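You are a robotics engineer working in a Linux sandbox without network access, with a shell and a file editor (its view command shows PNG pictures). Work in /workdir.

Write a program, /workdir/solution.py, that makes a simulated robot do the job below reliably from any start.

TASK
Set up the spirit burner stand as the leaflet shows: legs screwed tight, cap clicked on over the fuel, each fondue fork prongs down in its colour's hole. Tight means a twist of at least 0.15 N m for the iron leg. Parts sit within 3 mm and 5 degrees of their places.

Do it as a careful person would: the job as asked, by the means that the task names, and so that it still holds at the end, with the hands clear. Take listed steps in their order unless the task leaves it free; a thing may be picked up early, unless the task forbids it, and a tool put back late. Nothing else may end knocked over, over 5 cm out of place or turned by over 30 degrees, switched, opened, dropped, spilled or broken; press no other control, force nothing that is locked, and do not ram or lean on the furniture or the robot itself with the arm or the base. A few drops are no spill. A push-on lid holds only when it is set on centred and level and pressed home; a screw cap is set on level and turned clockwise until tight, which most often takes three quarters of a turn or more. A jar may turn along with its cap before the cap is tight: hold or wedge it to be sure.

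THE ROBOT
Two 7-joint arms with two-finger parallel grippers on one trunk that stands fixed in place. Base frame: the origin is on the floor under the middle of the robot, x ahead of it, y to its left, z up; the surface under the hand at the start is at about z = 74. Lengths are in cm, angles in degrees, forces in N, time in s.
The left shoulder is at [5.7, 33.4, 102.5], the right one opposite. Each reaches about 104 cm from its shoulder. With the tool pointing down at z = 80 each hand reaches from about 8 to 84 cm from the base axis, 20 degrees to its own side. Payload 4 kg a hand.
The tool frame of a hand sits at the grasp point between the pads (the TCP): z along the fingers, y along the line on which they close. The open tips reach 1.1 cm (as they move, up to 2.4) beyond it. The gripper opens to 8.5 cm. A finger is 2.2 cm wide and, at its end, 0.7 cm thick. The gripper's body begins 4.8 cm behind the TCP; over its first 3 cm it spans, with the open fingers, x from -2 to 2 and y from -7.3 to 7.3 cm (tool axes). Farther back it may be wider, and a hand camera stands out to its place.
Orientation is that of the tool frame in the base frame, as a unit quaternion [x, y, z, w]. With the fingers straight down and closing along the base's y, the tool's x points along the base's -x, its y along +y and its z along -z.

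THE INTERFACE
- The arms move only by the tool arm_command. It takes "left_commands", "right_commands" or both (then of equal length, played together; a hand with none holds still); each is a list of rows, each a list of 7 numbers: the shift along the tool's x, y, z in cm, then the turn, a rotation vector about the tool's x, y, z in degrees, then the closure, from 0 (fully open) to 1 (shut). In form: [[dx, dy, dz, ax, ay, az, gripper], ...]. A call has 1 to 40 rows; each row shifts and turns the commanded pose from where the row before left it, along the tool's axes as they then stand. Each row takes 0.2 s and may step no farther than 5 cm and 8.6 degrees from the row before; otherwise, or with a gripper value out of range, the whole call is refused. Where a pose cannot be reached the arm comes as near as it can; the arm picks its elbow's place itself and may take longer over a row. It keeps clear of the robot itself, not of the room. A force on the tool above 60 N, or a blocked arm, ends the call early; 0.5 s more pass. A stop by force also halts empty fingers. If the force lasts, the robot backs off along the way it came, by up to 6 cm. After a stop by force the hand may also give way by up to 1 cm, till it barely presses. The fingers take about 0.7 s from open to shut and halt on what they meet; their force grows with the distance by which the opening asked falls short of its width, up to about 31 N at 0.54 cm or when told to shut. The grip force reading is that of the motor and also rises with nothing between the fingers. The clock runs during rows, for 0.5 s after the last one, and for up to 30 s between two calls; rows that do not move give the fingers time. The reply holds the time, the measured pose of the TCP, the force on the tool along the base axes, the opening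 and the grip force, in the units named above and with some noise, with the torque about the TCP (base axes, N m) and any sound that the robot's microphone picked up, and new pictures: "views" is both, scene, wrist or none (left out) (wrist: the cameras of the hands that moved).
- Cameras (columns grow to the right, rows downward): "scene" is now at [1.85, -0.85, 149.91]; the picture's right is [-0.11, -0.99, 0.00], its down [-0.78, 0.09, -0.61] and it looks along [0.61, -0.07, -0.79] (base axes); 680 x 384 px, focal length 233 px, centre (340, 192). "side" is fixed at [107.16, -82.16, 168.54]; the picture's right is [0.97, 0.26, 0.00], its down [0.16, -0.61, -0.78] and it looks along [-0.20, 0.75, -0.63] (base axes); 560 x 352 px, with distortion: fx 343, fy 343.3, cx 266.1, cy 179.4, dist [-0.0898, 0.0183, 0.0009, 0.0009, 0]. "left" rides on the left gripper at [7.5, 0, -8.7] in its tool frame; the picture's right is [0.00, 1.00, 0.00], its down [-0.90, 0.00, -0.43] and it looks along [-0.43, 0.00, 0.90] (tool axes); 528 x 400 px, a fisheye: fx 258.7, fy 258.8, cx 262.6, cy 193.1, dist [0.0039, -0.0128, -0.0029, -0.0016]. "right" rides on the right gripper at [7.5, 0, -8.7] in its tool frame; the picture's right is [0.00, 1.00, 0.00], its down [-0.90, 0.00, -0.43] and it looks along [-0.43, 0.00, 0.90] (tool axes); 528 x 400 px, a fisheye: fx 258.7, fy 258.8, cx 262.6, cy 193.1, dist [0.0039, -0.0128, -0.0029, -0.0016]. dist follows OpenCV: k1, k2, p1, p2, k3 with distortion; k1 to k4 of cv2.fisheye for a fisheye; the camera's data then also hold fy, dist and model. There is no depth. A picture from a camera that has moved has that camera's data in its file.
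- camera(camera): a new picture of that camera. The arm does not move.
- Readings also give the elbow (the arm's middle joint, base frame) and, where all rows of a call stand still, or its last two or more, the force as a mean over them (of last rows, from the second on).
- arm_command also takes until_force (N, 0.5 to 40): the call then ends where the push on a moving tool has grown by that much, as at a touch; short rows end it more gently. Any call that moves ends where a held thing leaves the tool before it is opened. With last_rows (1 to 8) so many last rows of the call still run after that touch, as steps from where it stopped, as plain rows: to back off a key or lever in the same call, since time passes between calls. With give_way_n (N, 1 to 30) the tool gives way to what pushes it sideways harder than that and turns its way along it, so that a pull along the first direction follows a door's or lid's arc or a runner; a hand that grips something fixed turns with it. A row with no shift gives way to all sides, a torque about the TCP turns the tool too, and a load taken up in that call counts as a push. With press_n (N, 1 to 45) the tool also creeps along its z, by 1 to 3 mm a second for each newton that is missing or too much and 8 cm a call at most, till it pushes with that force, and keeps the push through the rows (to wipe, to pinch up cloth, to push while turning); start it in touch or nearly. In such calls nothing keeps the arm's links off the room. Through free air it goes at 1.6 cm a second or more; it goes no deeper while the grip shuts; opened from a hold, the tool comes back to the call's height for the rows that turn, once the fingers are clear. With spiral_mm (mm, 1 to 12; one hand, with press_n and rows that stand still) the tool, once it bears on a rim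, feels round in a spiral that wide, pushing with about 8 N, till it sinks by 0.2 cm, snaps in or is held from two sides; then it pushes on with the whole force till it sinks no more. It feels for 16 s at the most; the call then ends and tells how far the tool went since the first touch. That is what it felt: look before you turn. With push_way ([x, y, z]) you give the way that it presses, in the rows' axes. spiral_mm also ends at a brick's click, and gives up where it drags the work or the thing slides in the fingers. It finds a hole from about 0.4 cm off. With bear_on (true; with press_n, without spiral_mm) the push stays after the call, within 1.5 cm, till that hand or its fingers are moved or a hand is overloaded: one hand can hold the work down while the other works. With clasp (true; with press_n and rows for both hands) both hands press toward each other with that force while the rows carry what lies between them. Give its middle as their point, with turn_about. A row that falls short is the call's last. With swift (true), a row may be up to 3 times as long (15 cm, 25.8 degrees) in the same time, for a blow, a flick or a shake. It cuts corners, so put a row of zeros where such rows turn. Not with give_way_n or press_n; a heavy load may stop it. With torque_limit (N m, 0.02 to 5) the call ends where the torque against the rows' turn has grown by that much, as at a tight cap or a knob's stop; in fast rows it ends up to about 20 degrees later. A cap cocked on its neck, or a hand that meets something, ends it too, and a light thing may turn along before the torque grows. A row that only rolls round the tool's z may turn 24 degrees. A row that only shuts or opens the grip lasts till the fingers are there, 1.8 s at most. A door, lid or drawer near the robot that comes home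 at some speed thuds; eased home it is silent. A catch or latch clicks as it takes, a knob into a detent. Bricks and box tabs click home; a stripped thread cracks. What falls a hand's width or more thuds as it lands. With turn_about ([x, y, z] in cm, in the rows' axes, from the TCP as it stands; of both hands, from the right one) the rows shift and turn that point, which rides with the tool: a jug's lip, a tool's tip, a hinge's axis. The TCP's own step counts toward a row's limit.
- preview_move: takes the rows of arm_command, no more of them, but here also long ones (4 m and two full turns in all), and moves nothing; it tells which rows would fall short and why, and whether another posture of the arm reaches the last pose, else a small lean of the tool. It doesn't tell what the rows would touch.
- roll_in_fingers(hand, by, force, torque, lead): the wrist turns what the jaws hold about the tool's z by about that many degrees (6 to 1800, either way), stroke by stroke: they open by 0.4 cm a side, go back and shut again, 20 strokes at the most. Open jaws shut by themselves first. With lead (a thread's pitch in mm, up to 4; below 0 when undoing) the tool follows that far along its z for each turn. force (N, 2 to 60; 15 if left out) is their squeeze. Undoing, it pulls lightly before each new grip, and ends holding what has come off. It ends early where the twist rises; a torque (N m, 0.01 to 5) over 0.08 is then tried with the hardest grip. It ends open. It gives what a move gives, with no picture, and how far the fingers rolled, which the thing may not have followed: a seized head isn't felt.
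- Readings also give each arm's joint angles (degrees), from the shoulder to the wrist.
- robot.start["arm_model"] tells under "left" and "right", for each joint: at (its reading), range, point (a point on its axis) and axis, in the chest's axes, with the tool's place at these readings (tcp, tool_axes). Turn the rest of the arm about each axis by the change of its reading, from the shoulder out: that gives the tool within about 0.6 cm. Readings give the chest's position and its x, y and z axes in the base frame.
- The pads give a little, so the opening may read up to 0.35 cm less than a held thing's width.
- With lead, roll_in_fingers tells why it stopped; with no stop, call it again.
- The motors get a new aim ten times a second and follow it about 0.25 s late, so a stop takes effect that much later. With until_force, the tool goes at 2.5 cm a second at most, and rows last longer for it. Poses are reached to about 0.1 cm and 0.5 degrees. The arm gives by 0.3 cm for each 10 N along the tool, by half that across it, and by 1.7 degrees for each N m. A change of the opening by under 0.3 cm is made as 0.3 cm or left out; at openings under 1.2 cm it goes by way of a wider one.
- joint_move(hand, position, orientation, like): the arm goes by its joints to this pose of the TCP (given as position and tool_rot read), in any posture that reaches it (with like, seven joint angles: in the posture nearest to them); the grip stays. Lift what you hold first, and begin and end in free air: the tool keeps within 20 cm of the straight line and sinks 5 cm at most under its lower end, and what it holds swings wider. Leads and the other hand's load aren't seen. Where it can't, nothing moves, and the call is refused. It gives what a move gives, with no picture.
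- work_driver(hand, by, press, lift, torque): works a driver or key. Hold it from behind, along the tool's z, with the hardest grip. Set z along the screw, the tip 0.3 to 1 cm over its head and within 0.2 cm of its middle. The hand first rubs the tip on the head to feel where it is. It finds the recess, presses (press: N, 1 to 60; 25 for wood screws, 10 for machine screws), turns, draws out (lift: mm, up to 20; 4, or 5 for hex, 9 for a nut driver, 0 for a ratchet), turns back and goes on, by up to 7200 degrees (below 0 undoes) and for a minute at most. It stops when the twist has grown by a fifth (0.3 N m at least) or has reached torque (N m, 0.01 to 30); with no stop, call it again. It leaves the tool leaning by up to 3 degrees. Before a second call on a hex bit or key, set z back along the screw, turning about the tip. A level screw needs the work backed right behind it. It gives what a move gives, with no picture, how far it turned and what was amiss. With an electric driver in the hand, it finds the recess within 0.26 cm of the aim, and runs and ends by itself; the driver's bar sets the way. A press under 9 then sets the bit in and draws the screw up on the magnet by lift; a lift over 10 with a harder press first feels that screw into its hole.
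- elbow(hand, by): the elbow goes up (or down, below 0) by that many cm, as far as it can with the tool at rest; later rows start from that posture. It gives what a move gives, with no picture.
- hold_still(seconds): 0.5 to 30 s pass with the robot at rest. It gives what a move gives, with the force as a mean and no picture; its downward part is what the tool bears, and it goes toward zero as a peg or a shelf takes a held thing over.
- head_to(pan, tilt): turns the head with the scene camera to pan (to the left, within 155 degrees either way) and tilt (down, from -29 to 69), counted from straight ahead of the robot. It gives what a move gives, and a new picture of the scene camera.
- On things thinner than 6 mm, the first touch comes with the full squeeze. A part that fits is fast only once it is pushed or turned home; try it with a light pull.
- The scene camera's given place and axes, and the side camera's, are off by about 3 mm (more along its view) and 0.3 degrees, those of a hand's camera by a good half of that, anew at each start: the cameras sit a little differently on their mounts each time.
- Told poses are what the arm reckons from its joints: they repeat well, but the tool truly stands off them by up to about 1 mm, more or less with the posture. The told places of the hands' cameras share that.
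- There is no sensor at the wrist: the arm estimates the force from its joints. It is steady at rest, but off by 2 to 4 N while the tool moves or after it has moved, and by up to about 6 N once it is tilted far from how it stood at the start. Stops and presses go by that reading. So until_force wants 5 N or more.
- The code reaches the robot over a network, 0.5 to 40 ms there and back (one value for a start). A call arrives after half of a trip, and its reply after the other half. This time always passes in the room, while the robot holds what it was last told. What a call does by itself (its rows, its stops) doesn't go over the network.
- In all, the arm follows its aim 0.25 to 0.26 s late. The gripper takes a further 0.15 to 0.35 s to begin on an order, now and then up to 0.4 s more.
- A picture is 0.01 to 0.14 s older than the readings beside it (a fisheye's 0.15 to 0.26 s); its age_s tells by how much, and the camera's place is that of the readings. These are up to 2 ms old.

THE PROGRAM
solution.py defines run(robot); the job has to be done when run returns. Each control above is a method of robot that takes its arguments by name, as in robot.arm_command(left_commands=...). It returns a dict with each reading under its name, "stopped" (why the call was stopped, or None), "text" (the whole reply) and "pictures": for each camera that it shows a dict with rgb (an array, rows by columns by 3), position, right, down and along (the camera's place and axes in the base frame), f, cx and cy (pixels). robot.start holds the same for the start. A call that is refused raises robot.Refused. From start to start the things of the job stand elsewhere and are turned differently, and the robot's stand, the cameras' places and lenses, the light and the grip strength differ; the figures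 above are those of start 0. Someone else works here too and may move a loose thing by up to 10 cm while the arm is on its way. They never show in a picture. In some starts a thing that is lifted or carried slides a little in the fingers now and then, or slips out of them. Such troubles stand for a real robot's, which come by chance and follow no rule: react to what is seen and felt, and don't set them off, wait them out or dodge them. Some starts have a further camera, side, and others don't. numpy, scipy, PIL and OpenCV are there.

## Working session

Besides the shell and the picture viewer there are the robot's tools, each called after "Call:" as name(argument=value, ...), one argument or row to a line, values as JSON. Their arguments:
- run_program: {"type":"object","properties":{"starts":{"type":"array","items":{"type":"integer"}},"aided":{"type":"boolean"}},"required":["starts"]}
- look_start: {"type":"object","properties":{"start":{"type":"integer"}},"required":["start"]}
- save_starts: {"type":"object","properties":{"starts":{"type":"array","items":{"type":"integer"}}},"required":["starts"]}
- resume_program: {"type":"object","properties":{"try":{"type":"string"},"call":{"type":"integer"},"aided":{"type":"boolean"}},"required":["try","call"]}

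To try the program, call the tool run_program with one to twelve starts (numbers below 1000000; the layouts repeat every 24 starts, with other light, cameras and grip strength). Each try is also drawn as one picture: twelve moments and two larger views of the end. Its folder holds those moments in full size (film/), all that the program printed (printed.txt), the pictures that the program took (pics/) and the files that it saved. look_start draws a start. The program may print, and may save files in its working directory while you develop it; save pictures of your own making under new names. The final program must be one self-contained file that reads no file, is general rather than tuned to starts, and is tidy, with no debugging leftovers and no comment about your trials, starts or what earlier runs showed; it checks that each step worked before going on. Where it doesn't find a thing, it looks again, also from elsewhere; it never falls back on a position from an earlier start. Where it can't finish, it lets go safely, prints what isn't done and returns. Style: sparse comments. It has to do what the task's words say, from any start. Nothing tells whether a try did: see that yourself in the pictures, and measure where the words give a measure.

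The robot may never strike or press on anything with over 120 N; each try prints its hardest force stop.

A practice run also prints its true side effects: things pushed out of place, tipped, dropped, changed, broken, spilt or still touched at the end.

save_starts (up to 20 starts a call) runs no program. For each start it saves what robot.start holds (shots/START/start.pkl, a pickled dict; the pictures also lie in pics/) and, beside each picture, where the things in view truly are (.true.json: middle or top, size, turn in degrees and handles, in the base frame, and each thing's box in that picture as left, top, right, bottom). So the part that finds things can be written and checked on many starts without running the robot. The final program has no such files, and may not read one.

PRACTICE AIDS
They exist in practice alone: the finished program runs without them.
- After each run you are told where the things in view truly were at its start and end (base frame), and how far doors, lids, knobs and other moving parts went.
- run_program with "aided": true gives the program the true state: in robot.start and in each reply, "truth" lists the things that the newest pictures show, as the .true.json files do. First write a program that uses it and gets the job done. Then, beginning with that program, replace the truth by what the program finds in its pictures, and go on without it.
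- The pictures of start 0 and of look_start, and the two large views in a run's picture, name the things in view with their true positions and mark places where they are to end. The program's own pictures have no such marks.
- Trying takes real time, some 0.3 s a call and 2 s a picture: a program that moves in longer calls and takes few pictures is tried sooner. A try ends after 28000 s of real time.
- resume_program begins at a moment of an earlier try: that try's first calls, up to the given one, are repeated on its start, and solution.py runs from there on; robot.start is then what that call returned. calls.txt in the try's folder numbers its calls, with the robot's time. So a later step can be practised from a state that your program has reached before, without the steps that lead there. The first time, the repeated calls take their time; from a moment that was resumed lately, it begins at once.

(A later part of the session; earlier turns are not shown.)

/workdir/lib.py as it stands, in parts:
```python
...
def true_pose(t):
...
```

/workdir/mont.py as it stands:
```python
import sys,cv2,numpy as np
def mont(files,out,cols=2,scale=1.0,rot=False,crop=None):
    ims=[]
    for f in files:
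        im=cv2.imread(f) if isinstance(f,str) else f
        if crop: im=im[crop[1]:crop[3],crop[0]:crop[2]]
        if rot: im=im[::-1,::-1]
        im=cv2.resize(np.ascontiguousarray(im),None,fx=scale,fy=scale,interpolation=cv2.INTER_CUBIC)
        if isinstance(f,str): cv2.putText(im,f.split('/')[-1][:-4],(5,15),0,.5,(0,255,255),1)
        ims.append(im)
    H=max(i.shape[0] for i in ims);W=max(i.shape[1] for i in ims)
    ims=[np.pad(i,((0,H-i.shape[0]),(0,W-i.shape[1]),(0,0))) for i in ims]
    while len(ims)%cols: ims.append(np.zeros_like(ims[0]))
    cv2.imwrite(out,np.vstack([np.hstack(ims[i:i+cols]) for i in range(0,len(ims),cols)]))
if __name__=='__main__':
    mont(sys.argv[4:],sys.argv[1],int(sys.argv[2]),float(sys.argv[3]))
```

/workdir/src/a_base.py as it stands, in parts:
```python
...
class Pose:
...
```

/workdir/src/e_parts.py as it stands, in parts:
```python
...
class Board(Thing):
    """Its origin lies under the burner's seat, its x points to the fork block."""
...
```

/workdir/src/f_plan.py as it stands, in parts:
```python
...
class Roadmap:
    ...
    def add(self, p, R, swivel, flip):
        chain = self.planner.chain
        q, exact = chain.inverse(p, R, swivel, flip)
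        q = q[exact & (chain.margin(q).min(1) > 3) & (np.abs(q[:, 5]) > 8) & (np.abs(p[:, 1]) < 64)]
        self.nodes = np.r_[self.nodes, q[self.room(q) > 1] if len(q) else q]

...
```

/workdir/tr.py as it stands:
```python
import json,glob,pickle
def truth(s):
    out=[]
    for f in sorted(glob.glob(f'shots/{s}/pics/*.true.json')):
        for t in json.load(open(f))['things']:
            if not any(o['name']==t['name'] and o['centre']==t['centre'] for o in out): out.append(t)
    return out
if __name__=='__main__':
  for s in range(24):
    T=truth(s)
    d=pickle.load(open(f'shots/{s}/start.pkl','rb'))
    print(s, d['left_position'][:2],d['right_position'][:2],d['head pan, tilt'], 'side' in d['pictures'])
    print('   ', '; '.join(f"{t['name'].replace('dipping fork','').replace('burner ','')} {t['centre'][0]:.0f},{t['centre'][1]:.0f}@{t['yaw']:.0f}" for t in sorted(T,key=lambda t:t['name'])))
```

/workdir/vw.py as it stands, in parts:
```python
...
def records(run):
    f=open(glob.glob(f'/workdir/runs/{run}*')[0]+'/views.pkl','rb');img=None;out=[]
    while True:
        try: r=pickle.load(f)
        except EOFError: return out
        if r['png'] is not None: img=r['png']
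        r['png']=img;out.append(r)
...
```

Call:
run_program(
  starts=[3,5,6,7,8,9,11,12],
  aided=true,
)

```text
start 3: the program ran to its end; ended at 1418 s after 733 calls; force stops 0; side effects: none; picture: runs/024_start3/film.png
truly, at the start (base frame, cm): fondue board middle [56.3, 2.9, 77.5], turned 8.0 degrees; burner cup middle [78.4, -37.2, 75.2], turned 92.0 degrees; fuel tin middle [79.6, -16.5, 75.4], turned 102.0 degrees; pot ring middle [58.3, 41.0, 74.7], turned -94.0 degrees; small caquelon middle [81.6, 40.7, 77.4], turned -45.0 degrees; red dipping fork middle [53.4, -14.6, 76.1], turned -81.0 degrees; yellow dipping fork middle [54.0, -18.8, 76.1], turned -81.0 degrees; green dipping fork middle [54.7, -22.9, 76.1], turned -81.0 degrees; blue dipping fork middle [55.4, -27.1, 76.1], turned -81.0 degrees; iron leg middle [45.1, 19.1, 75.3], turned 104.0 degrees; iron leg middle [38.7, 22.7, 75.3], turned -70.0 degrees; iron leg middle [57.3, 21.3, 75.3], turned 48.0 degrees; burner cap middle [58.7, -43.9, 75.1], turned -179.0 degrees; fork rest middle [52.4, -21.2, 75.0], turned -81.0 degrees
truly, at the end (base frame, cm): fondue board middle [56.2, 2.9, 77.5], turned 8.0 degrees; burner cup middle [52.6, 2.5, 77.2], turned 175.0 degrees; fuel tin middle [52.6, 2.4, 77.8], turned -174.0 degrees; pot ring middle [52.6, 2.4, 85.3], turned -112.0 degrees; small caquelon middle [50.9, -0.6, 88.9], turned -120.0 degrees; red dipping fork middle [67.6, -0.8, 87.0], turned 6.0 degrees; yellow dipping fork middle [67.1, 3.0, 87.0], turned 7.0 degrees; green dipping fork middle [66.4, 7.0, 87.0], turned 7.0 degrees; blue dipping fork middle [66.3, 11.3, 86.9], turned -7.0 degrees; iron leg middle [47.4, -1.5, 80.7], turned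 179.0 degrees; iron leg middle [51.7, 8.8, 80.7], turned -73.0 degrees; iron leg middle [58.4, 0.0, 80.7], turned -89.0 degrees; burner cap middle [52.6, 2.5, 78.5], turned -126.0 degrees
1036 s: the caquelon has moved
end 1418 s, cpu 48 s, calls 733

start 5: the program ran to its end; ended at 1840 s after 1051 calls; force stops 0; side effects: none; picture: runs/024_start5/film.png
truly, at the start (base frame, cm): fondue board middle [70.9, -5.9, 77.5], turned -89.0 degrees; burner cup middle [66.7, 36.8, 75.2], turned -133.0 degrees; fuel tin middle [79.5, 28.2, 75.4], turned -79.0 degrees; pot ring middle [78.7, -38.4, 74.7], turned -8.0 degrees; small caquelon middle [43.7, -42.2, 77.4], turned -139.0 degrees; red dipping fork middle [60.7, 13.1, 76.1], turned 92.0 degrees; yellow dipping fork middle [60.5, 17.3, 76.1], turned 92.0 degrees; green dipping fork middle [60.4, 21.5, 76.1], turned 92.0 degrees; blue dipping fork middle [60.2, 25.7, 76.1], turned 92.0 degrees; iron leg middle [85.9, 10.8, 75.3], turned 60.0 degrees; iron leg middle [52.5, 1.5, 75.3], turned 107.0 degrees; iron leg middle [54.0, -13.4, 75.3], turned -127.0 degrees; burner cap middle [52.7, 35.0, 75.1], turned -125.0 degrees; leaflet middle [36.1, -4.5, 87.3], turned 90.0 degrees; fork rest middle [62.4, 19.4, 75.0], turned 92.0 degrees
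truly, at the end (base frame, cm): fondue board middle [61.8, -6.1, 77.5], turned -73.0 degrees; burner cup middle [60.7, -2.6, 77.2], turned -164.0 degrees; fuel tin middle [60.7, -2.7, 77.8], turned -138.0 degrees; pot ring middle [60.7, -2.5, 85.3], turned 47.0 degrees; small caquelon middle [57.5, -1.2, 88.9], turned 157.0 degrees; red dipping fork middle [59.8, -18.0, 87.0], turned 108.0 degrees; yellow dipping fork middle [63.2, -17.9, 87.0], turned -163.0 degrees; green dipping fork middle [67.2, -16.7, 87.0], turned 1.0 degrees; blue dipping fork middle [71.0, -14.7, 87.0], turned 2.0 degrees; iron leg middle [59.2, -8.8, 80.7], turned 63.0 degrees; iron leg middle [66.8, -0.7, 80.7], turned 87.0 degrees; iron leg middle [56.0, 1.8, 80.7], turned 15.0 degrees; burner cap middle [60.7, -2.6, 78.5], turned -157.0 degrees
641 s: the leg 2 has moved
end 1840 s, cpu 64 s, calls 1051

start 6: the program ran to its end; ended at 1675 s after 975 calls; force stops 0; side effects: none; picture: runs/024_start6/film.png
truly, at the start (base frame, cm): fondue board middle [69.5, -4.2, 77.5], turned 90.0 degrees; burner cup middle [52.5, -1.7, 75.2], turned -62.0 degrees; fuel tin middle [74.5, 36.6, 75.4], turned -50.0 degrees; pot ring middle [86.1, -39.8, 74.7], turned -18.0 degrees; small caquelon middle [47.9, -48.2, 77.4], turned -46.0 degrees; red dipping fork middle [65.3, 15.1, 76.1], turned 98.0 degrees; yellow dipping fork middle [64.7, 19.3, 76.1], turned 98.0 degrees; green dipping fork middle [64.1, 23.5, 76.1], turned 98.0 degrees; blue dipping fork middle [63.5, 27.6, 76.1], turned 98.0 degrees; iron leg middle [68.2, -24.0, 75.3], turned -55.0 degrees; iron leg middle [51.5, -13.0, 75.3], turned -127.0 degrees; iron leg middle [88.6, -13.3, 75.3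], turned 115.0 degrees; burner cap middle [46.5, 30.6, 75.1], turned 141.0 degrees; leaflet middle [36.1, -4.5, 87.3], turned 90.0 degrees; fork rest middle [66.4, 21.7, 75.0], turned 98.0 degrees
truly, at the end (base frame, cm): fondue board middle [65.3, -11.5, 77.5], turned 91.0 degrees; burner cup middle [65.4, -15.2, 77.2], turned -79.0 degrees; fuel tin middle [65.4, -15.1, 77.8], turned -112.0 degrees; pot ring middle [65.3, -15.2, 85.3], turned 91.0 degrees; small caquelon middle [68.0, -17.2, 88.9], turned -38.0 degrees; red dipping fork middle [71.8, -0.4, 87.0], turned 90.0 degrees; yellow dipping fork middle [66.2, -0.8, 87.0], turned 88.0 degrees; green dipping fork middle [62.2, -0.8, 87.0], turned 92.0 degrees; blue dipping fork middle [59.4, -0.8, 87.0], turned 106.0 degrees; iron leg middle [68.5, -9.6, 80.7], turned -69.0 degrees; iron leg middle [59.0, -15.4, 80.7], turned -99.0 degrees; iron leg middle [68.7, -20.7, 80.7], turned 29.0 degrees; burner cap middle [65.4, -15.2, 78.5], turned 46.0 degrees
1423 s: the green fork slipped out of the fingers
end 1675 s, cpu 47 s, calls 975

start 7: the program ran to its end; ended at 2088 s after 1188 calls; force stops 0; side effects: none; picture: runs/024_start7/film.png
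truly, at the start (base frame, cm): fondue board middle [81.9, -9.1, 77.5], turned -12.0 degrees; burner cup middle [52.9, 8.9, 75.2], turned -4.0 degrees; fuel tin middle [46.2, 12.6, 75.4], turned -13.0 degrees; pot ring middle [66.2, -48.0, 74.7], turned -4.0 degrees; small caquelon middle [47.9, -47.5, 77.4], turned 95.0 degrees; red dipping fork middle [68.9, 8.5, 76.1], turned 83.0 degrees; yellow dipping fork middle [69.4, 12.6, 76.1], turned 83.0 degrees; green dipping fork middle [69.9, 16.8, 76.1], turned 83.0 degrees; blue dipping fork middle [70.5, 21.0, 76.1], turned 83.0 degrees; iron leg middle [58.3, -10.3, 75.3], turned 113.0 degrees; iron leg middle [54.7, -22.5, 75.3], turned 38.0 degrees; iron leg middle [68.3, -32.5, 75.3], turned 13.0 degrees; burner cap middle [50.3, 21.8, 75.1], turned -122.0 degrees; leaflet middle [35.0, -13.4, 87.3], turned 86.0 degrees; fork rest middle [71.6, 14.5, 75.0], turned 83.0 degrees
truly, at the end (base frame, cm): fondue board middle [72.4, -24.3, 77.5], turned 3.0 degrees; burner cup middle [68.7, -24.5, 77.2], turned -36.0 degrees; fuel tin middle [68.9, -24.4, 77.8], turned -45.0 degrees; pot ring middle [68.7, -24.6, 85.3], turned 3.0 degrees; small caquelon middle [66.7, -27.5, 88.9], turned -126.0 degrees; red dipping fork middle [82.9, -28.9, 86.9], turned 31.0 degrees; yellow dipping fork middle [83.5, -26.0, 87.0], turned 48.0 degrees; green dipping fork middle [82.1, -21.5, 86.9], turned 63.0 degrees; blue dipping fork middle [83.3, -18.0, 87.0], turned 63.0 degrees; iron leg middle [63.3, -28.0, 80.7], turned 38.0 degrees; iron leg middle [68.4, -18.1, 80.7], turned -23.0 degrees; iron leg middle [74.4, -27.4, 80.7], turned 31.0 degrees; burner cap middle [68.7, -24.5, 78.5], turned 151.0 degrees
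469 s: the cap does not click
1476 s: the red fork met something on the way down
1626 s: the yellow fork has moved
1970 s: the blue fork met something on the way down
end 2088 s, cpu 65 s, calls 1188

start 8: the program ran to its end; ended at 1582 s after 838 calls; force stops 0; side effects: none; picture: runs/024_start8/film.png
truly, at the start (base frame, cm): fondue board middle [49.3, 4.7, 77.5], turned -2.0 degrees; burner cup middle [72.5, 7.6, 75.2], turned -149.0 degrees; fuel tin middle [75.3, -11.7, 75.4], turned 151.0 degrees; pot ring middle [48.9, 36.1, 74.7], turned 78.0 degrees; small caquelon middle [79.9, 48.9, 77.4], turned 63.0 degrees; red dipping fork middle [55.7, -15.1, 76.1], turned -83.0 degrees; yellow dipping fork middle [56.2, -19.3, 76.1], turned -83.0 degrees; green dipping fork middle [56.7, -23.4, 76.1], turned -83.0 degrees; blue dipping fork middle [57.2, -27.6, 76.1], turned -83.0 degrees; iron leg middle [73.6, 25.7, 75.3], turned 108.0 degrees; iron leg middle [39.7, 20.4, 75.3], turned 154.0 degrees; iron leg middle [74.1, 15.9, 75.3], turned -7.0 degrees; burner cap middle [78.2, -31.2, 75.1], turned -49.0 degrees; fork rest middle [54.5, -21.6, 75.0], turned -83.0 degrees
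truly, at the end (base frame, cm): fondue board middle [49.2, 4.7, 77.5], turned -2.0 degrees; burner cup middle [45.6, 4.8, 77.2], turned -179.0 degrees; fuel tin middle [45.5, 4.7, 77.8], turned -109.0 degrees; pot ring middle [45.5, 4.8, 85.3], turned 117.0 degrees; small caquelon middle [43.1, 2.2, 88.9], turned -133.0 degrees; red dipping fork middle [59.0, -2.1, 87.0], turned 116.0 degrees; yellow dipping fork middle [59.9, 1.6, 87.0], turned -2.0 degrees; green dipping fork middle [60.3, 7.0, 87.0], turned -13.0 degrees; blue dipping fork middle [60.6, 11.2, 86.9], turned -17.0 degrees; iron leg middle [50.9, 1.4, 80.7], turned 78.0 degrees; iron leg middle [45.7, 11.2, 80.7], turned -137.0 degrees; iron leg middle [39.8, 1.8, 80.7], turned 152.0 degrees; burner cap middle [45.6, 4.8, 78.5], turned 70.0 degrees
348 s: the leg 1 slipped out of the fingers
703 s: the leg 2 slipped out of the fingers
end 1582 s, cpu 41 s, calls 838

start 9: the program ran to its end; ended at 1710 s after 883 calls; force stops 0; side effects: none; picture: runs/024_start9/film.png
truly, at the start (base frame, cm): fondue board middle [59.8, -1.0, 77.5], turned 19.0 degrees; burner cup middle [48.2, 22.4, 75.2], turned -25.0 degrees; fuel tin middle [34.2, 25.0, 75.4], turned -77.0 degrees; pot ring middle [74.5, -37.3, 74.7], turned 173.0 degrees; small caquelon middle [47.4, -41.5, 77.4], turned 92.0 degrees; red dipping fork middle [67.4, 18.1, 76.1], turned 87.0 degrees; yellow dipping fork middle [67.6, 22.3, 76.1], turned 87.0 degrees; green dipping fork middle [67.9, 26.5, 76.1], turned 87.0 degrees; blue dipping fork middle [68.1, 30.7, 76.1], turned 87.0 degrees; iron leg middle [84.4, 0.0, 75.3], turned 58.0 degrees; iron leg middle [62.4, -33.8, 75.3], turned 97.0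 degrees; iron leg middle [63.2, -19.6, 75.3], turned 159.0 degrees; burner cap middle [58.1, 38.5, 75.1], turned -177.0 degrees; leaflet middle [31.6, -5.8, 87.3], turned 91.0 degrees; fork rest middle [69.8, 24.3, 75.0], turned 87.0 degrees
truly, at the end (base frame, cm): fondue board middle [59.6, -1.3, 77.5], turned 20.0 degrees; burner cup middle [56.2, -2.5, 77.2], turned -25.0 degrees; fuel tin middle [56.2, -2.6, 77.8], turned -102.0 degrees; pot ring middle [56.0, -2.6, 85.3], turned 140.0 degrees; small caquelon middle [55.0, -5.8, 88.9], turned -109.0 degrees; red dipping fork middle [71.8, -2.2, 86.9], turned 3.0 degrees; yellow dipping fork middle [70.5, 0.5, 87.0], turned 5.0 degrees; green dipping fork middle [67.8, 27.1, 76.1], turned 86.0 degrees; blue dipping fork middle [68.1, 31.8, 76.1], turned 84.0 degrees; iron leg middle [52.0, -7.5, 80.7], turned -94.0 degrees; iron leg middle [53.9, 3.4, 80.7], turned 27.0 degrees; iron leg middle [62.4, -3.7, 80.7], turned -83.0 degrees; burner cap middle [56.2, -2.5, 78.5], turned 144.0 degrees
147 s: the right arm finds no free way
284 s: the leg 1 has moved
856 s: the leg 3 slipped out of the fingers
1331 s: the yellow fork has moved
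1514 s: the green fork has moved
1543 s: no way is found to bring the green fork to its place
1572 s: no way is found to bring the green fork to its place
1603 s: no way is found to bring the green fork to its place
1633 s: no way is found to bring the green fork to its place
1664 s: no way is found to bring the green fork to its place
1694 s: no way is found to bring the green fork to its place
Not done: fit the green fork; fit the blue fork
end 1710 s, cpu 52 s, calls 883

start 11: the program ran to its end; ended at 338 s after 195 calls; force stops 0; side effects: none; picture: runs/024_start11/film.png
truly, at the start (base frame, cm): fondue board middle [52.0, 9.5, 77.5], turned 162.0 degrees; burner cup middle [84.1, -13.0, 75.2], turned -133.0 degrees; fuel tin middle [49.1, -28.7, 75.4], turned -110.0 degrees; pot ring middle [47.5, 41.4, 74.7], turned -53.0 degrees; small caquelon middle [80.3, 59.3, 77.4], turned 114.0 degrees; red dipping fork middle [66.2, -7.6, 76.1], turned -90.0 degrees; yellow dipping fork middle [66.1, -11.8, 76.1], turned -90.0 degrees; green dipping fork middle [66.1, -16.0, 76.1], turned -90.0 degrees; blue dipping fork middle [66.1, -20.2, 76.1], turned -90.0 degrees; iron leg middle [66.3, 40.7, 75.3], turned 81.0 degrees; iron leg middle [76.4, 24.2, 75.3], turned -157.0 degrees; iron leg middle [82.8, 40.9, 75.3], turned 155.0 degrees; burner cap middle [68.0, -33.1, 75.1], turned -137.0 degrees; fork rest middle [64.1, -13.8, 75.0], turned -90.0 degrees
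truly, at the end (base frame, cm): fondue board middle [52.0, 9.5, 77.5], turned 162.0 degrees; burner cup middle [84.1, -13.0, 75.2], turned -133.0 degrees; fuel tin middle [49.1, -28.7, 75.4], turned -110.0 degrees; pot ring middle [47.5, 41.4, 74.7], turned -53.0 degrees; small caquelon middle [80.3, 59.3, 77.4], turned 114.0 degrees; red dipping fork middle [66.2, -7.6, 76.1], turned -90.0 degrees; yellow dipping fork middle [66.1, -11.8, 76.1], turned -90.0 degrees; green dipping fork middle [66.1, -16.0, 76.1], turned -90.0 degrees; blue dipping fork middle [66.1, -20.2, 76.1], turned -90.0 degrees; iron leg middle [66.3, 40.7, 75.3], turned 81.0 degrees; iron leg middle [76.4, 24.2, 75.3], turned -157.0 degrees; iron leg middle [82.8, 40.9, 75.3], turned 155.0 degrees; burner cap middle [68.0, -33.1, 75.1], turned -137.0 degrees
118 s: the burner cup is not where it was
153 s: the burner cup is not where it was
188 s: the burner cup is not where it was
224 s: the burner cup is not where it was
257 s: the burner cup is not where it was
293 s: the burner cup is not where it was
329 s: the burner cup is not where it was
Not done: fit the burner cup; fit the fuel tin; fit the burner cap; fit the leg 1; fit the leg 2; fit the leg 3; fit the pot ring; fit the caquelon; fit the red fork; fit the yellow fork; fit the green fork; fit the blue fork
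end 338 s, cpu 29 s, calls 195

start 12: the program ran to its end; ended at 1769 s after 1028 calls; force stops 0; side effects: none; picture: runs/024_start12/film.png
truly, at the start (base frame, cm): fondue board middle [61.3, 0.4, 77.5], turned 173.0 degrees; burner cup middle [48.8, 16.7, 75.2], turned -164.0 degrees; fuel tin middle [49.0, 25.7, 75.4], turned 101.0 degrees; pot ring middle [64.5, -40.6, 74.7], turned 89.0 degrees; small caquelon middle [37.7, -41.1, 77.4], turned 103.0 degrees; red dipping fork middle [70.6, 21.6, 76.1], turned 84.0 degrees; yellow dipping fork middle [71.1, 25.8, 76.1], turned 84.0 degrees; green dipping fork middle [71.6, 29.9, 76.1], turned 84.0 degrees; blue dipping fork middle [72.0, 34.1, 76.1], turned 84.0 degrees; iron leg middle [89.7, -21.3, 75.3], turned -4.0 degrees; iron leg middle [72.9, -20.7, 75.3], turned 138.0 degrees; iron leg middle [54.8, -17.5, 75.3], turned -105.0 degrees; burner cap middle [37.9, 24.9, 75.1], turned -122.0 degrees; leaflet middle [31.1, -4.5, 87.3], turned 90.0 degrees
truly, at the end (base frame, cm): fondue board middle [58.8, 3.3, 77.5], turned 173.0 degrees; burner cup middle [62.5, 2.9, 77.2], turned -164.0 degrees; fuel tin middle [62.5, 3.0, 77.8], turned 99.0 degrees; pot ring middle [62.5, 2.8, 85.3], turned 173.0 degrees; small caquelon middle [65.0, 5.3, 88.9], turned 43.0 degrees; red dipping fork middle [48.6, 11.5, 87.0], turned -11.0 degrees; yellow dipping fork middle [47.8, 5.8, 86.9], turned 144.0 degrees; green dipping fork middle [47.4, 2.0, 87.0], turned 145.0 degrees; blue dipping fork middle [46.8, -2.1, 86.9], turned 145.0 degrees; iron leg middle [57.4, 6.7, 80.7], turned -22.0 degrees; iron leg middle [68.4, 5.3, 80.7], turned -32.0 degrees; iron leg middle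 [61.7, -3.5, 80.7], turned -56.0 degrees; burner cap middle [62.5, 2.9, 78.5], turned -140.0 degrees
256 s: the burner cap has moved
371 s: the leg 1 slipped out of the fingers
1169 s: the caquelon has moved
1377 s: the left arm finds no free way
end 1768 s, cpu 61 s, calls 1028
```

```bash
cd /workdir; grep "cup" runs/024_start11/log.txt | cut -c1-170 | head -12; grep -h "LANDED" runs/024*/log.txt | cut -c1-250; python - <<'E'
from lib import *
import vw
for s in (3,5,6,7,8,12):
    T=[r['truth'] for r in vw.records(f'024_start{s}') if r['truth']]
    d={}
    for t in T[-12:]:
        for x in t:
            if 'dipping' in x['name']: d[x['name'][:3]]=x['tilt']
    print(s,d)
E
grep -n "locate burner cup" runs/024_start11/log.txt | head -4 | sed 's/.*c\([0-9]*\)\].*/\1/' | xargs python vw.py 024_start11
```

```text
[29s c20] survey unsure: [('board', [51.0, 10.0]), ('burner cup', [85.0, -13.0]), ('fuel tin', [49.0, -29.0]), ('burner cap', [69.0, -33.0]), ('leg 1', [67.0, 42.0]), ('l
[57s c36]   locate burner cup True 0.59/107 at [ 83.97 -12.91  76.  ] by [-0.71  0.02  0.  ] 0.0deg
[98s c64] grasp burner cup right cost 7.6 tilt 24 to [49. -6. 74.]
[114s c71]   locate burner cup True 0.56/107 at [ 83.98 -12.92  76.  ] by [ 0.01 -0.01  0.  ] 0.0deg
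[118s c74]   locate burner cup False 0.48/107 at [ 84.06 -13.09  76.  ] by [ 0.07 -0.17  0.  ] 0.0deg
[118s c74] !! 118 s: the burner cup is not where it was
[129s c81] survey unsure: [('burner cup', [84.0, -13.0])] missing: []
[137s c86]   locate burner cup True 0.77/142 at [ 83.99 -12.98  76.  ] by [ 0.   -0.07  0.  ] 0.0deg
[137s c86] grasp burner cup right cost 6.8 tilt 24 to [49. -6. 74.]
[150s c91]   locate burner cup True 0.63/107 at [ 84.01 -12.92  76.  ] by [0.03 0.07 0.  ] 0.0deg
[153s c94]   locate burner cup False 0.50/107 at [ 84.09 -13.08  76.  ] by [ 0.07 -0.16  0.  ] 0.0deg
[153s c94] !! 153 s: the burner cup is not where it was
[386s c284]   LANDED [('iron leg', [89.7, -21.3, 75.3], 90), ('iron leg', [72.9, -20.7, 75.3], 90), ('iron leg', [55.0, -17.7, 75.3], 90)]
[1439s c806]   LANDED [('green dipping fork', [59.3, 16.4, 76.3], 96)]
[362s c252]   LANDED [('iron leg', [73.6, 25.7, 75.3], 90), ('iron leg', [40.2, 21.6, 75.3], 90), ('iron leg', [74.1, 15.9, 75.3], 90)]
[713s c405]   LANDED [('iron leg', [73.6, 25.7, 75.3], 90), ('iron leg', [45.7, 11.2, 80.7], 0), ('iron leg', [68.8, 9.8, 75.3], 90)]
[780s c400]   LANDED [('iron leg', [52.0, -7.5, 80.7], 0), ('iron leg', [53.9, 3.5, 80.7], 0), ('iron leg', [63.2, -19.6, 75.3], 90)]
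[872s c465]   LANDED [('iron leg', [52.0, -7.5, 80.7], 0), ('iron leg', [53.9, 3.5, 80.7], 0), ('iron leg', [58.2, -17.9, 78.7], 0)]
3 {'red': 5, 'yel': 3, 'gre': 4, 'blu': 7}
5 {'red': 4, 'yel': 6, 'gre': 6, 'blu': 2}
6 {'red': 4, 'yel': 6, 'gre': 6, 'blu': 2}
7 {'red': 7, 'yel': 1, 'gre': 7, 'blu': 2}
8 {'red': 5, 'yel': 3, 'gre': 4, 'blu': 7}
12 {'red': 5, 'yel': 7, 'gre': 5, 'blu': 7}
```

View /workdir/v/a.png

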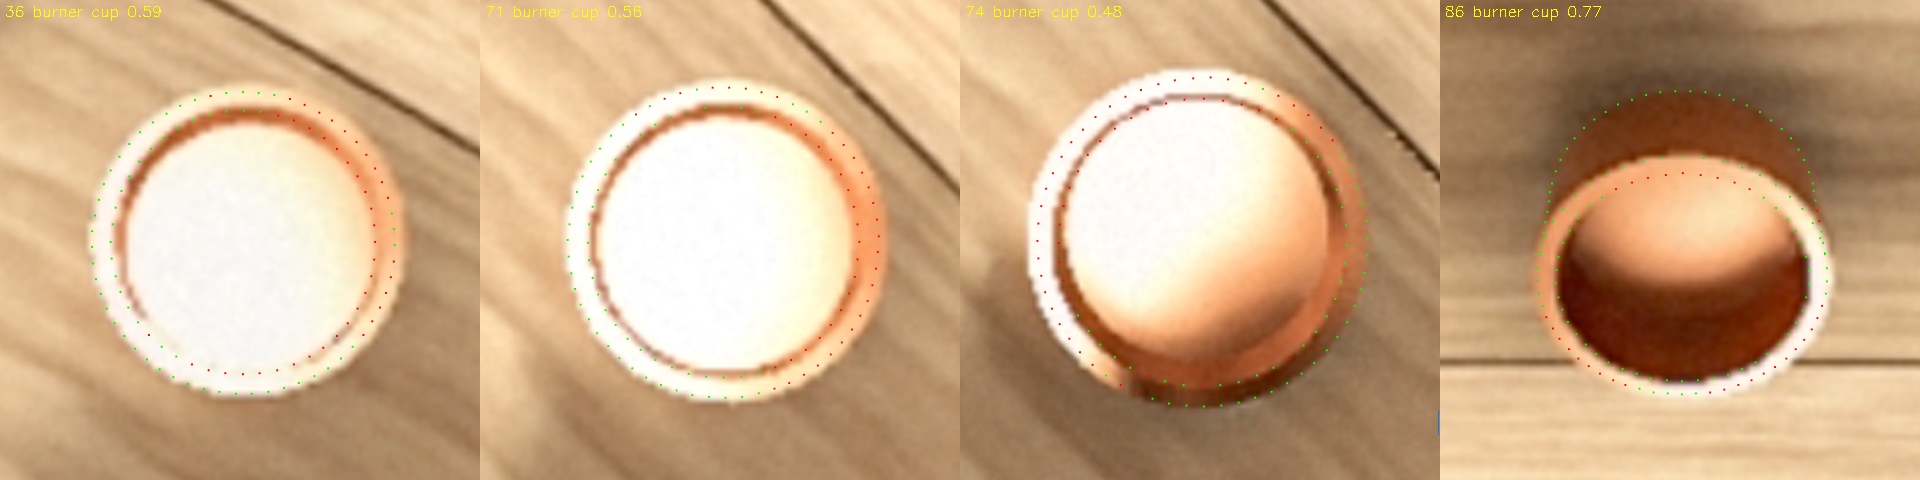

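```bash
cd /workdir && python - <<'E'
from lib import *
import vw
for s in (3,5,6,7,8,12):
    R=vw.records(f'024_start{s}');d={};seen=set()
    for r in R:
        if r['n'] in seen or not r['truth']: continue
        seen.add(r['n'])
        b=[x for x in r['truth'] if x['name']=='fondue board']
        if b: B=true_pose(b[0])
        for x in r['truth']:
            if 'dipping' in x['name'] and x['tilt']<20 and x['centre'][2]<87.3:
                c=x['name'].split()[0];h=B@Board.holes[c];o=(np.array(x['centre'])-h)[:2]
                F=Pose(*r['world'][c+' fork'])
                e=d.setdefault(c,[f"xy_in_fork_frame {(F.R.T@np.r_[o,0])[:2].round(1)}"])
                if e[-1]!=x['tilt']: e.append(x['tilt'])
    print(s,d)
E
grep -h "LOWERED.*fork" runs/024_start{3,5,6,7,8,12}/log.txt | cut -c1-100 | awk '{printf "%s %s | ", $4,$6} END{print ""}'; python -c "
from tr import truth
print([t for t in truth(0) if 'red' in t['name']])"
```

```text
3 {'red': ['xy_in_fork_frame [-0.7  0. ]', 5], 'yellow': ['xy_in_fork_frame [-0.6  0.1]', 3], 'green': ['xy_in_fork_frame [-0.6 -0.1]', 4], 'blue': ['xy_in_fork_frame [-1.   0.2]', 7]}
5 {'red': ['xy_in_fork_frame [ 0.6 -0. ]', 3, 4], 'yellow': ['xy_in_fork_frame [-0.9  0.1]', 6], 'green': ['xy_in_fork_frame [0.9 0.3]', 6], 'blue': ['xy_in_fork_frame [0.1 0.3]', 2]}
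6 {'red': ['xy_in_fork_frame [0.6 0.2]', 4], 'yellow': ['xy_in_fork_frame [-0.9 -0.1]', 6], 'green': ['xy_in_fork_frame [-0.9  0. ]', 6], 'blue': ['xy_in_fork_frame [ 0.3 -0. ]', 2]}
7 {'red': ['xy_in_fork_frame [-0.9 -0.1]', 7], 'yellow': ['xy_in_fork_frame [ 0.4 -0. ]', 1], 'green': ['xy_in_fork_frame [-0.9 -0.2]', 7], 'blue': ['xy_in_fork_frame [ 0.5 -0. ]', 2]}
8 {'red': ['xy_in_fork_frame [-0.8 -0. ]', 4, 5], 'yellow': ['xy_in_fork_frame [ 0.7 -0. ]', 3], 'green': ['xy_in_fork_frame [-0.6  0.1]', 4], 'blue': ['xy_in_fork_frame [-1.   0.2]', 7]}
12 {'red': ['xy_in_fork_frame [-0.8 -0.3]', 5], 'yellow': ['xy_in_fork_frame [-1. -0.]', 7], 'green': ['xy_in_fork_frame [-0.7  0.1]', 4, 5], 'blue': ['xy_in_fork_frame [-1.  0.]', 7]}
red -0.13 | yellow -0.12 | green -0.08 | blue -0.15 | red -0.12 | red 0.05 | yellow -5.33 | yellow 4.93 | yellow -0.06 | green -0.11 | green 0.07 | blue -0.17 | blue 0.07 | red -2.30 | red -0.03 | yellow -2.00 | yellow -0.05 | green -0.43 | green -0.02 | blue 0.00 | blue -0.05 | red 1.70 | red -0.09 | yellow -0.17 | yellow -0.09 | green 0.75 | green -0.10 | blue 0.86 | blue -0.25 | blue 5.00 | blue 0.03 | red 0.00 | yellow 0.06 | green 0.02 | blue -0.05 | red -3.12 | red 4.95 | red -0.01 | yellow -0.11 | yellow -0.03 | green -0.19 | green -0.16 | blue 0.00 | blue -0.03 | 
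[{'name': 'red dipping fork', 'centre': [58.4, -13.8, 76.1], 'size': [1.1, 1.1, 22.0], 'yaw': -99.0, 'tilt': 90, 'foot_top_z': [75.6, 76.7], 'box': [29, 119, 59, 226]}]
```

```bash
cd /workdir && show(){ grep -B$3 -A$4 "$2" runs/024_start$1/log.txt | grep -v "fit board" | cut -c1-150 | sed 's/ sd \[.*//'; echo ---; }; show 5 "yellow fork -5.33" 12 9; show 6 "red fork -2.30" 10 3; show 7 "red fork 1.70" 10 3; show 7 "blue fork 0.86" 8 2;  show 12 "red fork -3.12" 10 12
```

```text
[1444s c787]   locate red fork True 0.79/146 at [ 59.91 -17.97  93.55] by [ 0.85  0.21 -0.  ] 3.3deg
[1444s c787] DONE red fork [14.53 -5.13  2.05] 90.0 lean 0.0
[1455s c794] survey unsure: [] missing: []
[1455s c794] grasp yellow fork left cost 8.6 tilt 15 to [68.   33.   74.55]
[1463s c799]   locate yellow fork True 0.79/152 at [67.36 17.48 76.1 ] by [ 0.2  -0.17 -0.  ] 0.5deg
[1466s c802]   locate yellow fork True 0.86/147 at [67.47 17.5  76.1 ] by [ 0.11  0.03 -0.  ] 0.1deg
[1470s c805]   locate yellow fork True 0.88/112 at [67.56 17.5  76.1 ] by [ 0.09 -0.01  0.  ] 0.2deg
[1474s c810]   grasped 1.08
[1476s c813]     fit yellow fork hand 0.84/63 [-0.    0.01 -0.12 -0.    0.01 -0.03]
[1476s c813]     fit yellow fork hand 0.92/64 [-0.02  0.03 -0.16  0.01 -0.84 -0.3 ]
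[1487s c818]     fit yellow fork hand 0.54/78 [-0.   -0.01 -0.12  0.    0.01  0.  ]
[1487s c818]     fit yellow fork hand 0.71/76 [-0.01 -0.01 -0.06  0.    2.74  0.07]
[1490s c819]   LOWERED yellow fork -5.33 off [-2.04 -0.54] F [0.  2.3 2. ]
[1494s c823]   locate yellow fork True 0.98/153 at [52.68 32.72 74.55] by [ 2.18 -0.28  0.  ] 1.7deg
[1494s c823] grasp yellow fork right cost 6.9 tilt 45 to [ 62.9  -17.06  76.05]
[1521s c834]   locate yellow fork True 0.97/153 at [52.73 32.85 74.55] by [0.05 0.12 0.  ] 0.3deg
[1524s c837]   locate yellow fork True 0.95/129 at [52.67 32.84 74.55] by [-0.06 -0.    0.  ] 0.3deg
[1527s c840]   locate yellow fork True 0.93/101 at [52.67 32.81 74.55] by [ 0.   -0.03  0.  ] 0.2deg
[1532s c845]   grasped 1.08
[1534s c848]     fit yellow fork hand 0.93/59 [-0.    0.    0.01 -0.   -0.    0.07]
[1545s c857]     fit yellow fork hand 0.97/59 [-0.    0.01 -0.02  0.08 -0.    0.  ]
---
[1174s c617]   locate red fork True 0.79/153 at [71.78 15.99 76.1 ] by [ 0.12 -0.17 -0.  ] 0.2deg
[1178s c620]   locate red fork True 0.80/148 at [71.79 15.99 76.1 ] by [ 0.01  0.01 -0.  ] 0.2deg
[1182s c623]   locate red fork True 0.88/144 at [71.73 16.01 76.1 ] by [-0.07  0.01 -0.  ] 0.1deg
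[1186s c628]   grasped 1.12
[1189s c631]     fit red fork hand 0.76/92 [-0.   -0.02 -0.08  0.   -0.02  0.03]
[1189s c631]     fit red fork hand 0.85/93 [-0.17 -0.01  0.17  0.04 -1.32  0.01]
[1212s c647]     fit red fork hand 0.19/58 [-0.    0.03  0.01  0.   -0.    0.02]
[1212s c647]     fit red fork hand 0.38/55 [-0.05  0.11 -0.32  0.18  6.66 -0.  ]
[1212s c647]     fit red fork hand 0.47/55 [-0.11  0.11 -1.1   0.13  8.32  0.01]
[1212s c647]     fit red fork hand 0.44/55 [-0.18  0.1  -2.04  0.06  4.31  0.03]
[1214s c648]   LOWERED red fork -2.30 off [0.31 0.45] F [-0.1  2.8  1. ]
[1219s c652]   locate red fork True 0.76/129 at [52.35 10.37 74.55] by [ 0.35 -0.13  0.  ] 2.9deg
[1219s c652] grasp red fork left cost 3.1 tilt 45 to [72.89  0.58 76.05]
[1226s c657]   locate red fork True 0.90/153 at [52.34  9.79 74.55] by [-0.02 -0.57 -0.  ] 0.3deg
---
[1427s c779] survey unsure: [('board', [74.0, -24.0])] missing: []
[1443s c785]   locate board True 0.72/273 at [ 73.62 -24.49  76.  ] by [ 0.01 -0.05 -0.  ] 0.2deg
[1443s c785] grasp red fork right cost 7.1 tilt 30 to [48.5  17.26 74.55]
[1455s c792]   locate red fork True 1.00/53 at [76.11  7.46 74.55] by [ 0.6  -0.14  0.  ] 0.4deg
[1459s c795]   locate red fork True 0.77/53 at [75.99  7.48 74.55] by [-0.12  0.02  0.  ] 0.8deg
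[1462s c798]   locate red fork True 0.62/53 at [76.15  7.55 74.55] by [0.16 0.07 0.  ] 0.8deg
[1465s c802]   grasped 1.07
[1468s c805]     fit red fork hand 0.55/66 [ 0.   -0.01 -0.03  0.    0.   -0.03]
[1468s c805]     fit red fork hand 1.00/60 [ -0.19   0.    -1.44   0.01 -10.03  -0.06]
[1473s c809]     fit red fork hand 1.00/60 [-0.    0.01 -0.02 -0.   -0.    0.02]
[1476s c810]   LOWERED red fork 1.70 off [-0.02  0.11] F [ 1.8 -2.5  5.8]
[1476s c810] !! 1476 s: the red fork met something on the way down
[1502s c821] survey unsure: [('board', [74.0, -24.0]), ('red fork', [57.0, 2.0])] missing: []
[1517s c827]   locate board True 0.73/272 at [ 73.6  -24.45  76.  ] by [-0.02  0.04 -0.  ] 0.0deg
---
[1923s c1077] grasp blue fork left cost 7.1 tilt 0 to [55.   13.   74.55]
[1947s c1086]   locate blue fork True 1.00/102 at [77.07 20.15 74.55] by [-0.08  0.27  0.  ] 0.5deg
[1951s c1089]   locate blue fork True 0.71/101 at [77.03 20.19 74.55] by [-0.04  0.04  0.  ] 0.1deg
[1954s c1092]   locate blue fork True 0.55/97 at [76.99 20.09 74.55] by [-0.04 -0.1   0.  ] 0.0deg
[1957s c1095]   grasped 1.07
[1960s c1098]     fit blue fork hand 0.39/98 [ 0.    0.03 -0.02  0.    0.    0.06]
[1960s c1098]     fit blue fork hand 0.83/89 [-0.02 -0.   -0.93  0.02 -1.43  0.03]
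[1965s c1102]     fit blue fork hand 0.87/89 [-0.    0.    0.01  0.01 -0.    0.11]
[1970s c1107]   LOWERED blue fork 0.86 off [ 0.02 -0.1 ] F [-2.6  0.9 15.3]
[1970s c1107] !! 1970 s: the blue fork met something on the way down
[1974s c1111]     fit blue fork hand 0.87/89 [-0.   -0.    0.    0.01 -0.01  0.04]
---
[1237s c663]   locate red fork True 0.86/151 at [76.96 20.85 76.1 ] by [-0.1   0.03 -0.  ] 0.1deg
[1241s c666]   locate red fork True 0.87/148 at [77.11 20.81 76.1 ] by [ 0.15 -0.04 -0.  ] 0.1deg
[1244s c669]   locate red fork True 0.90/144 at [77.1  20.83 76.1 ] by [-0.01  0.02 -0.  ] 0.0deg
[1248s c674]   grasped 1.07
[1251s c677]     fit red fork hand 0.68/79 [-0.   -0.02  0.01  0.   -0.   -0.02]
[1251s c677]     fit red fork hand 0.84/77 [-0.14 -0.    0.06  0.    0.16 -0.16]
[1267s c690]     fit red fork hand 0.39/54 [ 0.    0.04  0.   -0.06  0.    0.07]
[1267s c690]     fit red fork hand 0.55/56 [ 0.02  0.02  0.19 -0.38 -0.74  0.27]
[1267s c690]     fit red fork hand 0.55/56 [-0.02  0.02 -0.5  -0.39  1.56  0.27]
[1267s c690]     fit red fork hand 0.59/56 [-0.05  0.01 -1.29 -0.42  1.1   0.27]
[1270s c691]   LOWERED red fork -3.12 off [-0.18  0.75] F [-1.8 -0.7 -0.8]
[1273s c695]   locate red fork True 0.88/129 at [53.53 30.24 74.55] by [ 0.78 -0.66 -0.  ] 3.0deg
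[1273s c695] grasp red fork left cost 3.5 tilt 45 to [48.95 10.67 76.05]
[1283s c701]   locate red fork True 0.89/153 at [53.53 30.25 74.55] by [ 0.    0.01 -0.  ] 0.1deg
[1286s c704]   locate red fork True 0.91/129 at [53.53 30.23 74.55] by [ 0.   -0.02 -0.  ] 0.0deg
[1289s c707]   locate red fork True 0.77/101 at [53.5  30.24 74.55] by [-0.04  0.01 -0.  ] 0.1deg
[1294s c712]   grasped 1.07
[1296s c715]     fit red fork hand 0.71/59 [ 0.   -0.01 -0.01  0.    0.   -0.02]
[1296s c715]     fit red fork hand 0.71/59 [ 0.01 -0.    0.13  0.    2.    0.07]
[1310s c721]     fit red fork hand 0.81/59 [-0.    0.01 -0.01  0.04 -0.   -0.  ]
[1310s c721]     fit red fork hand 0.83/59 [-0.03  0.   -0.02  0.03  0.95 -0.  ]
[1313s c724]     fit red fork hand 0.86/59 [-0.    0.01 -0.    0.04  0.   -0.  ]
---
```

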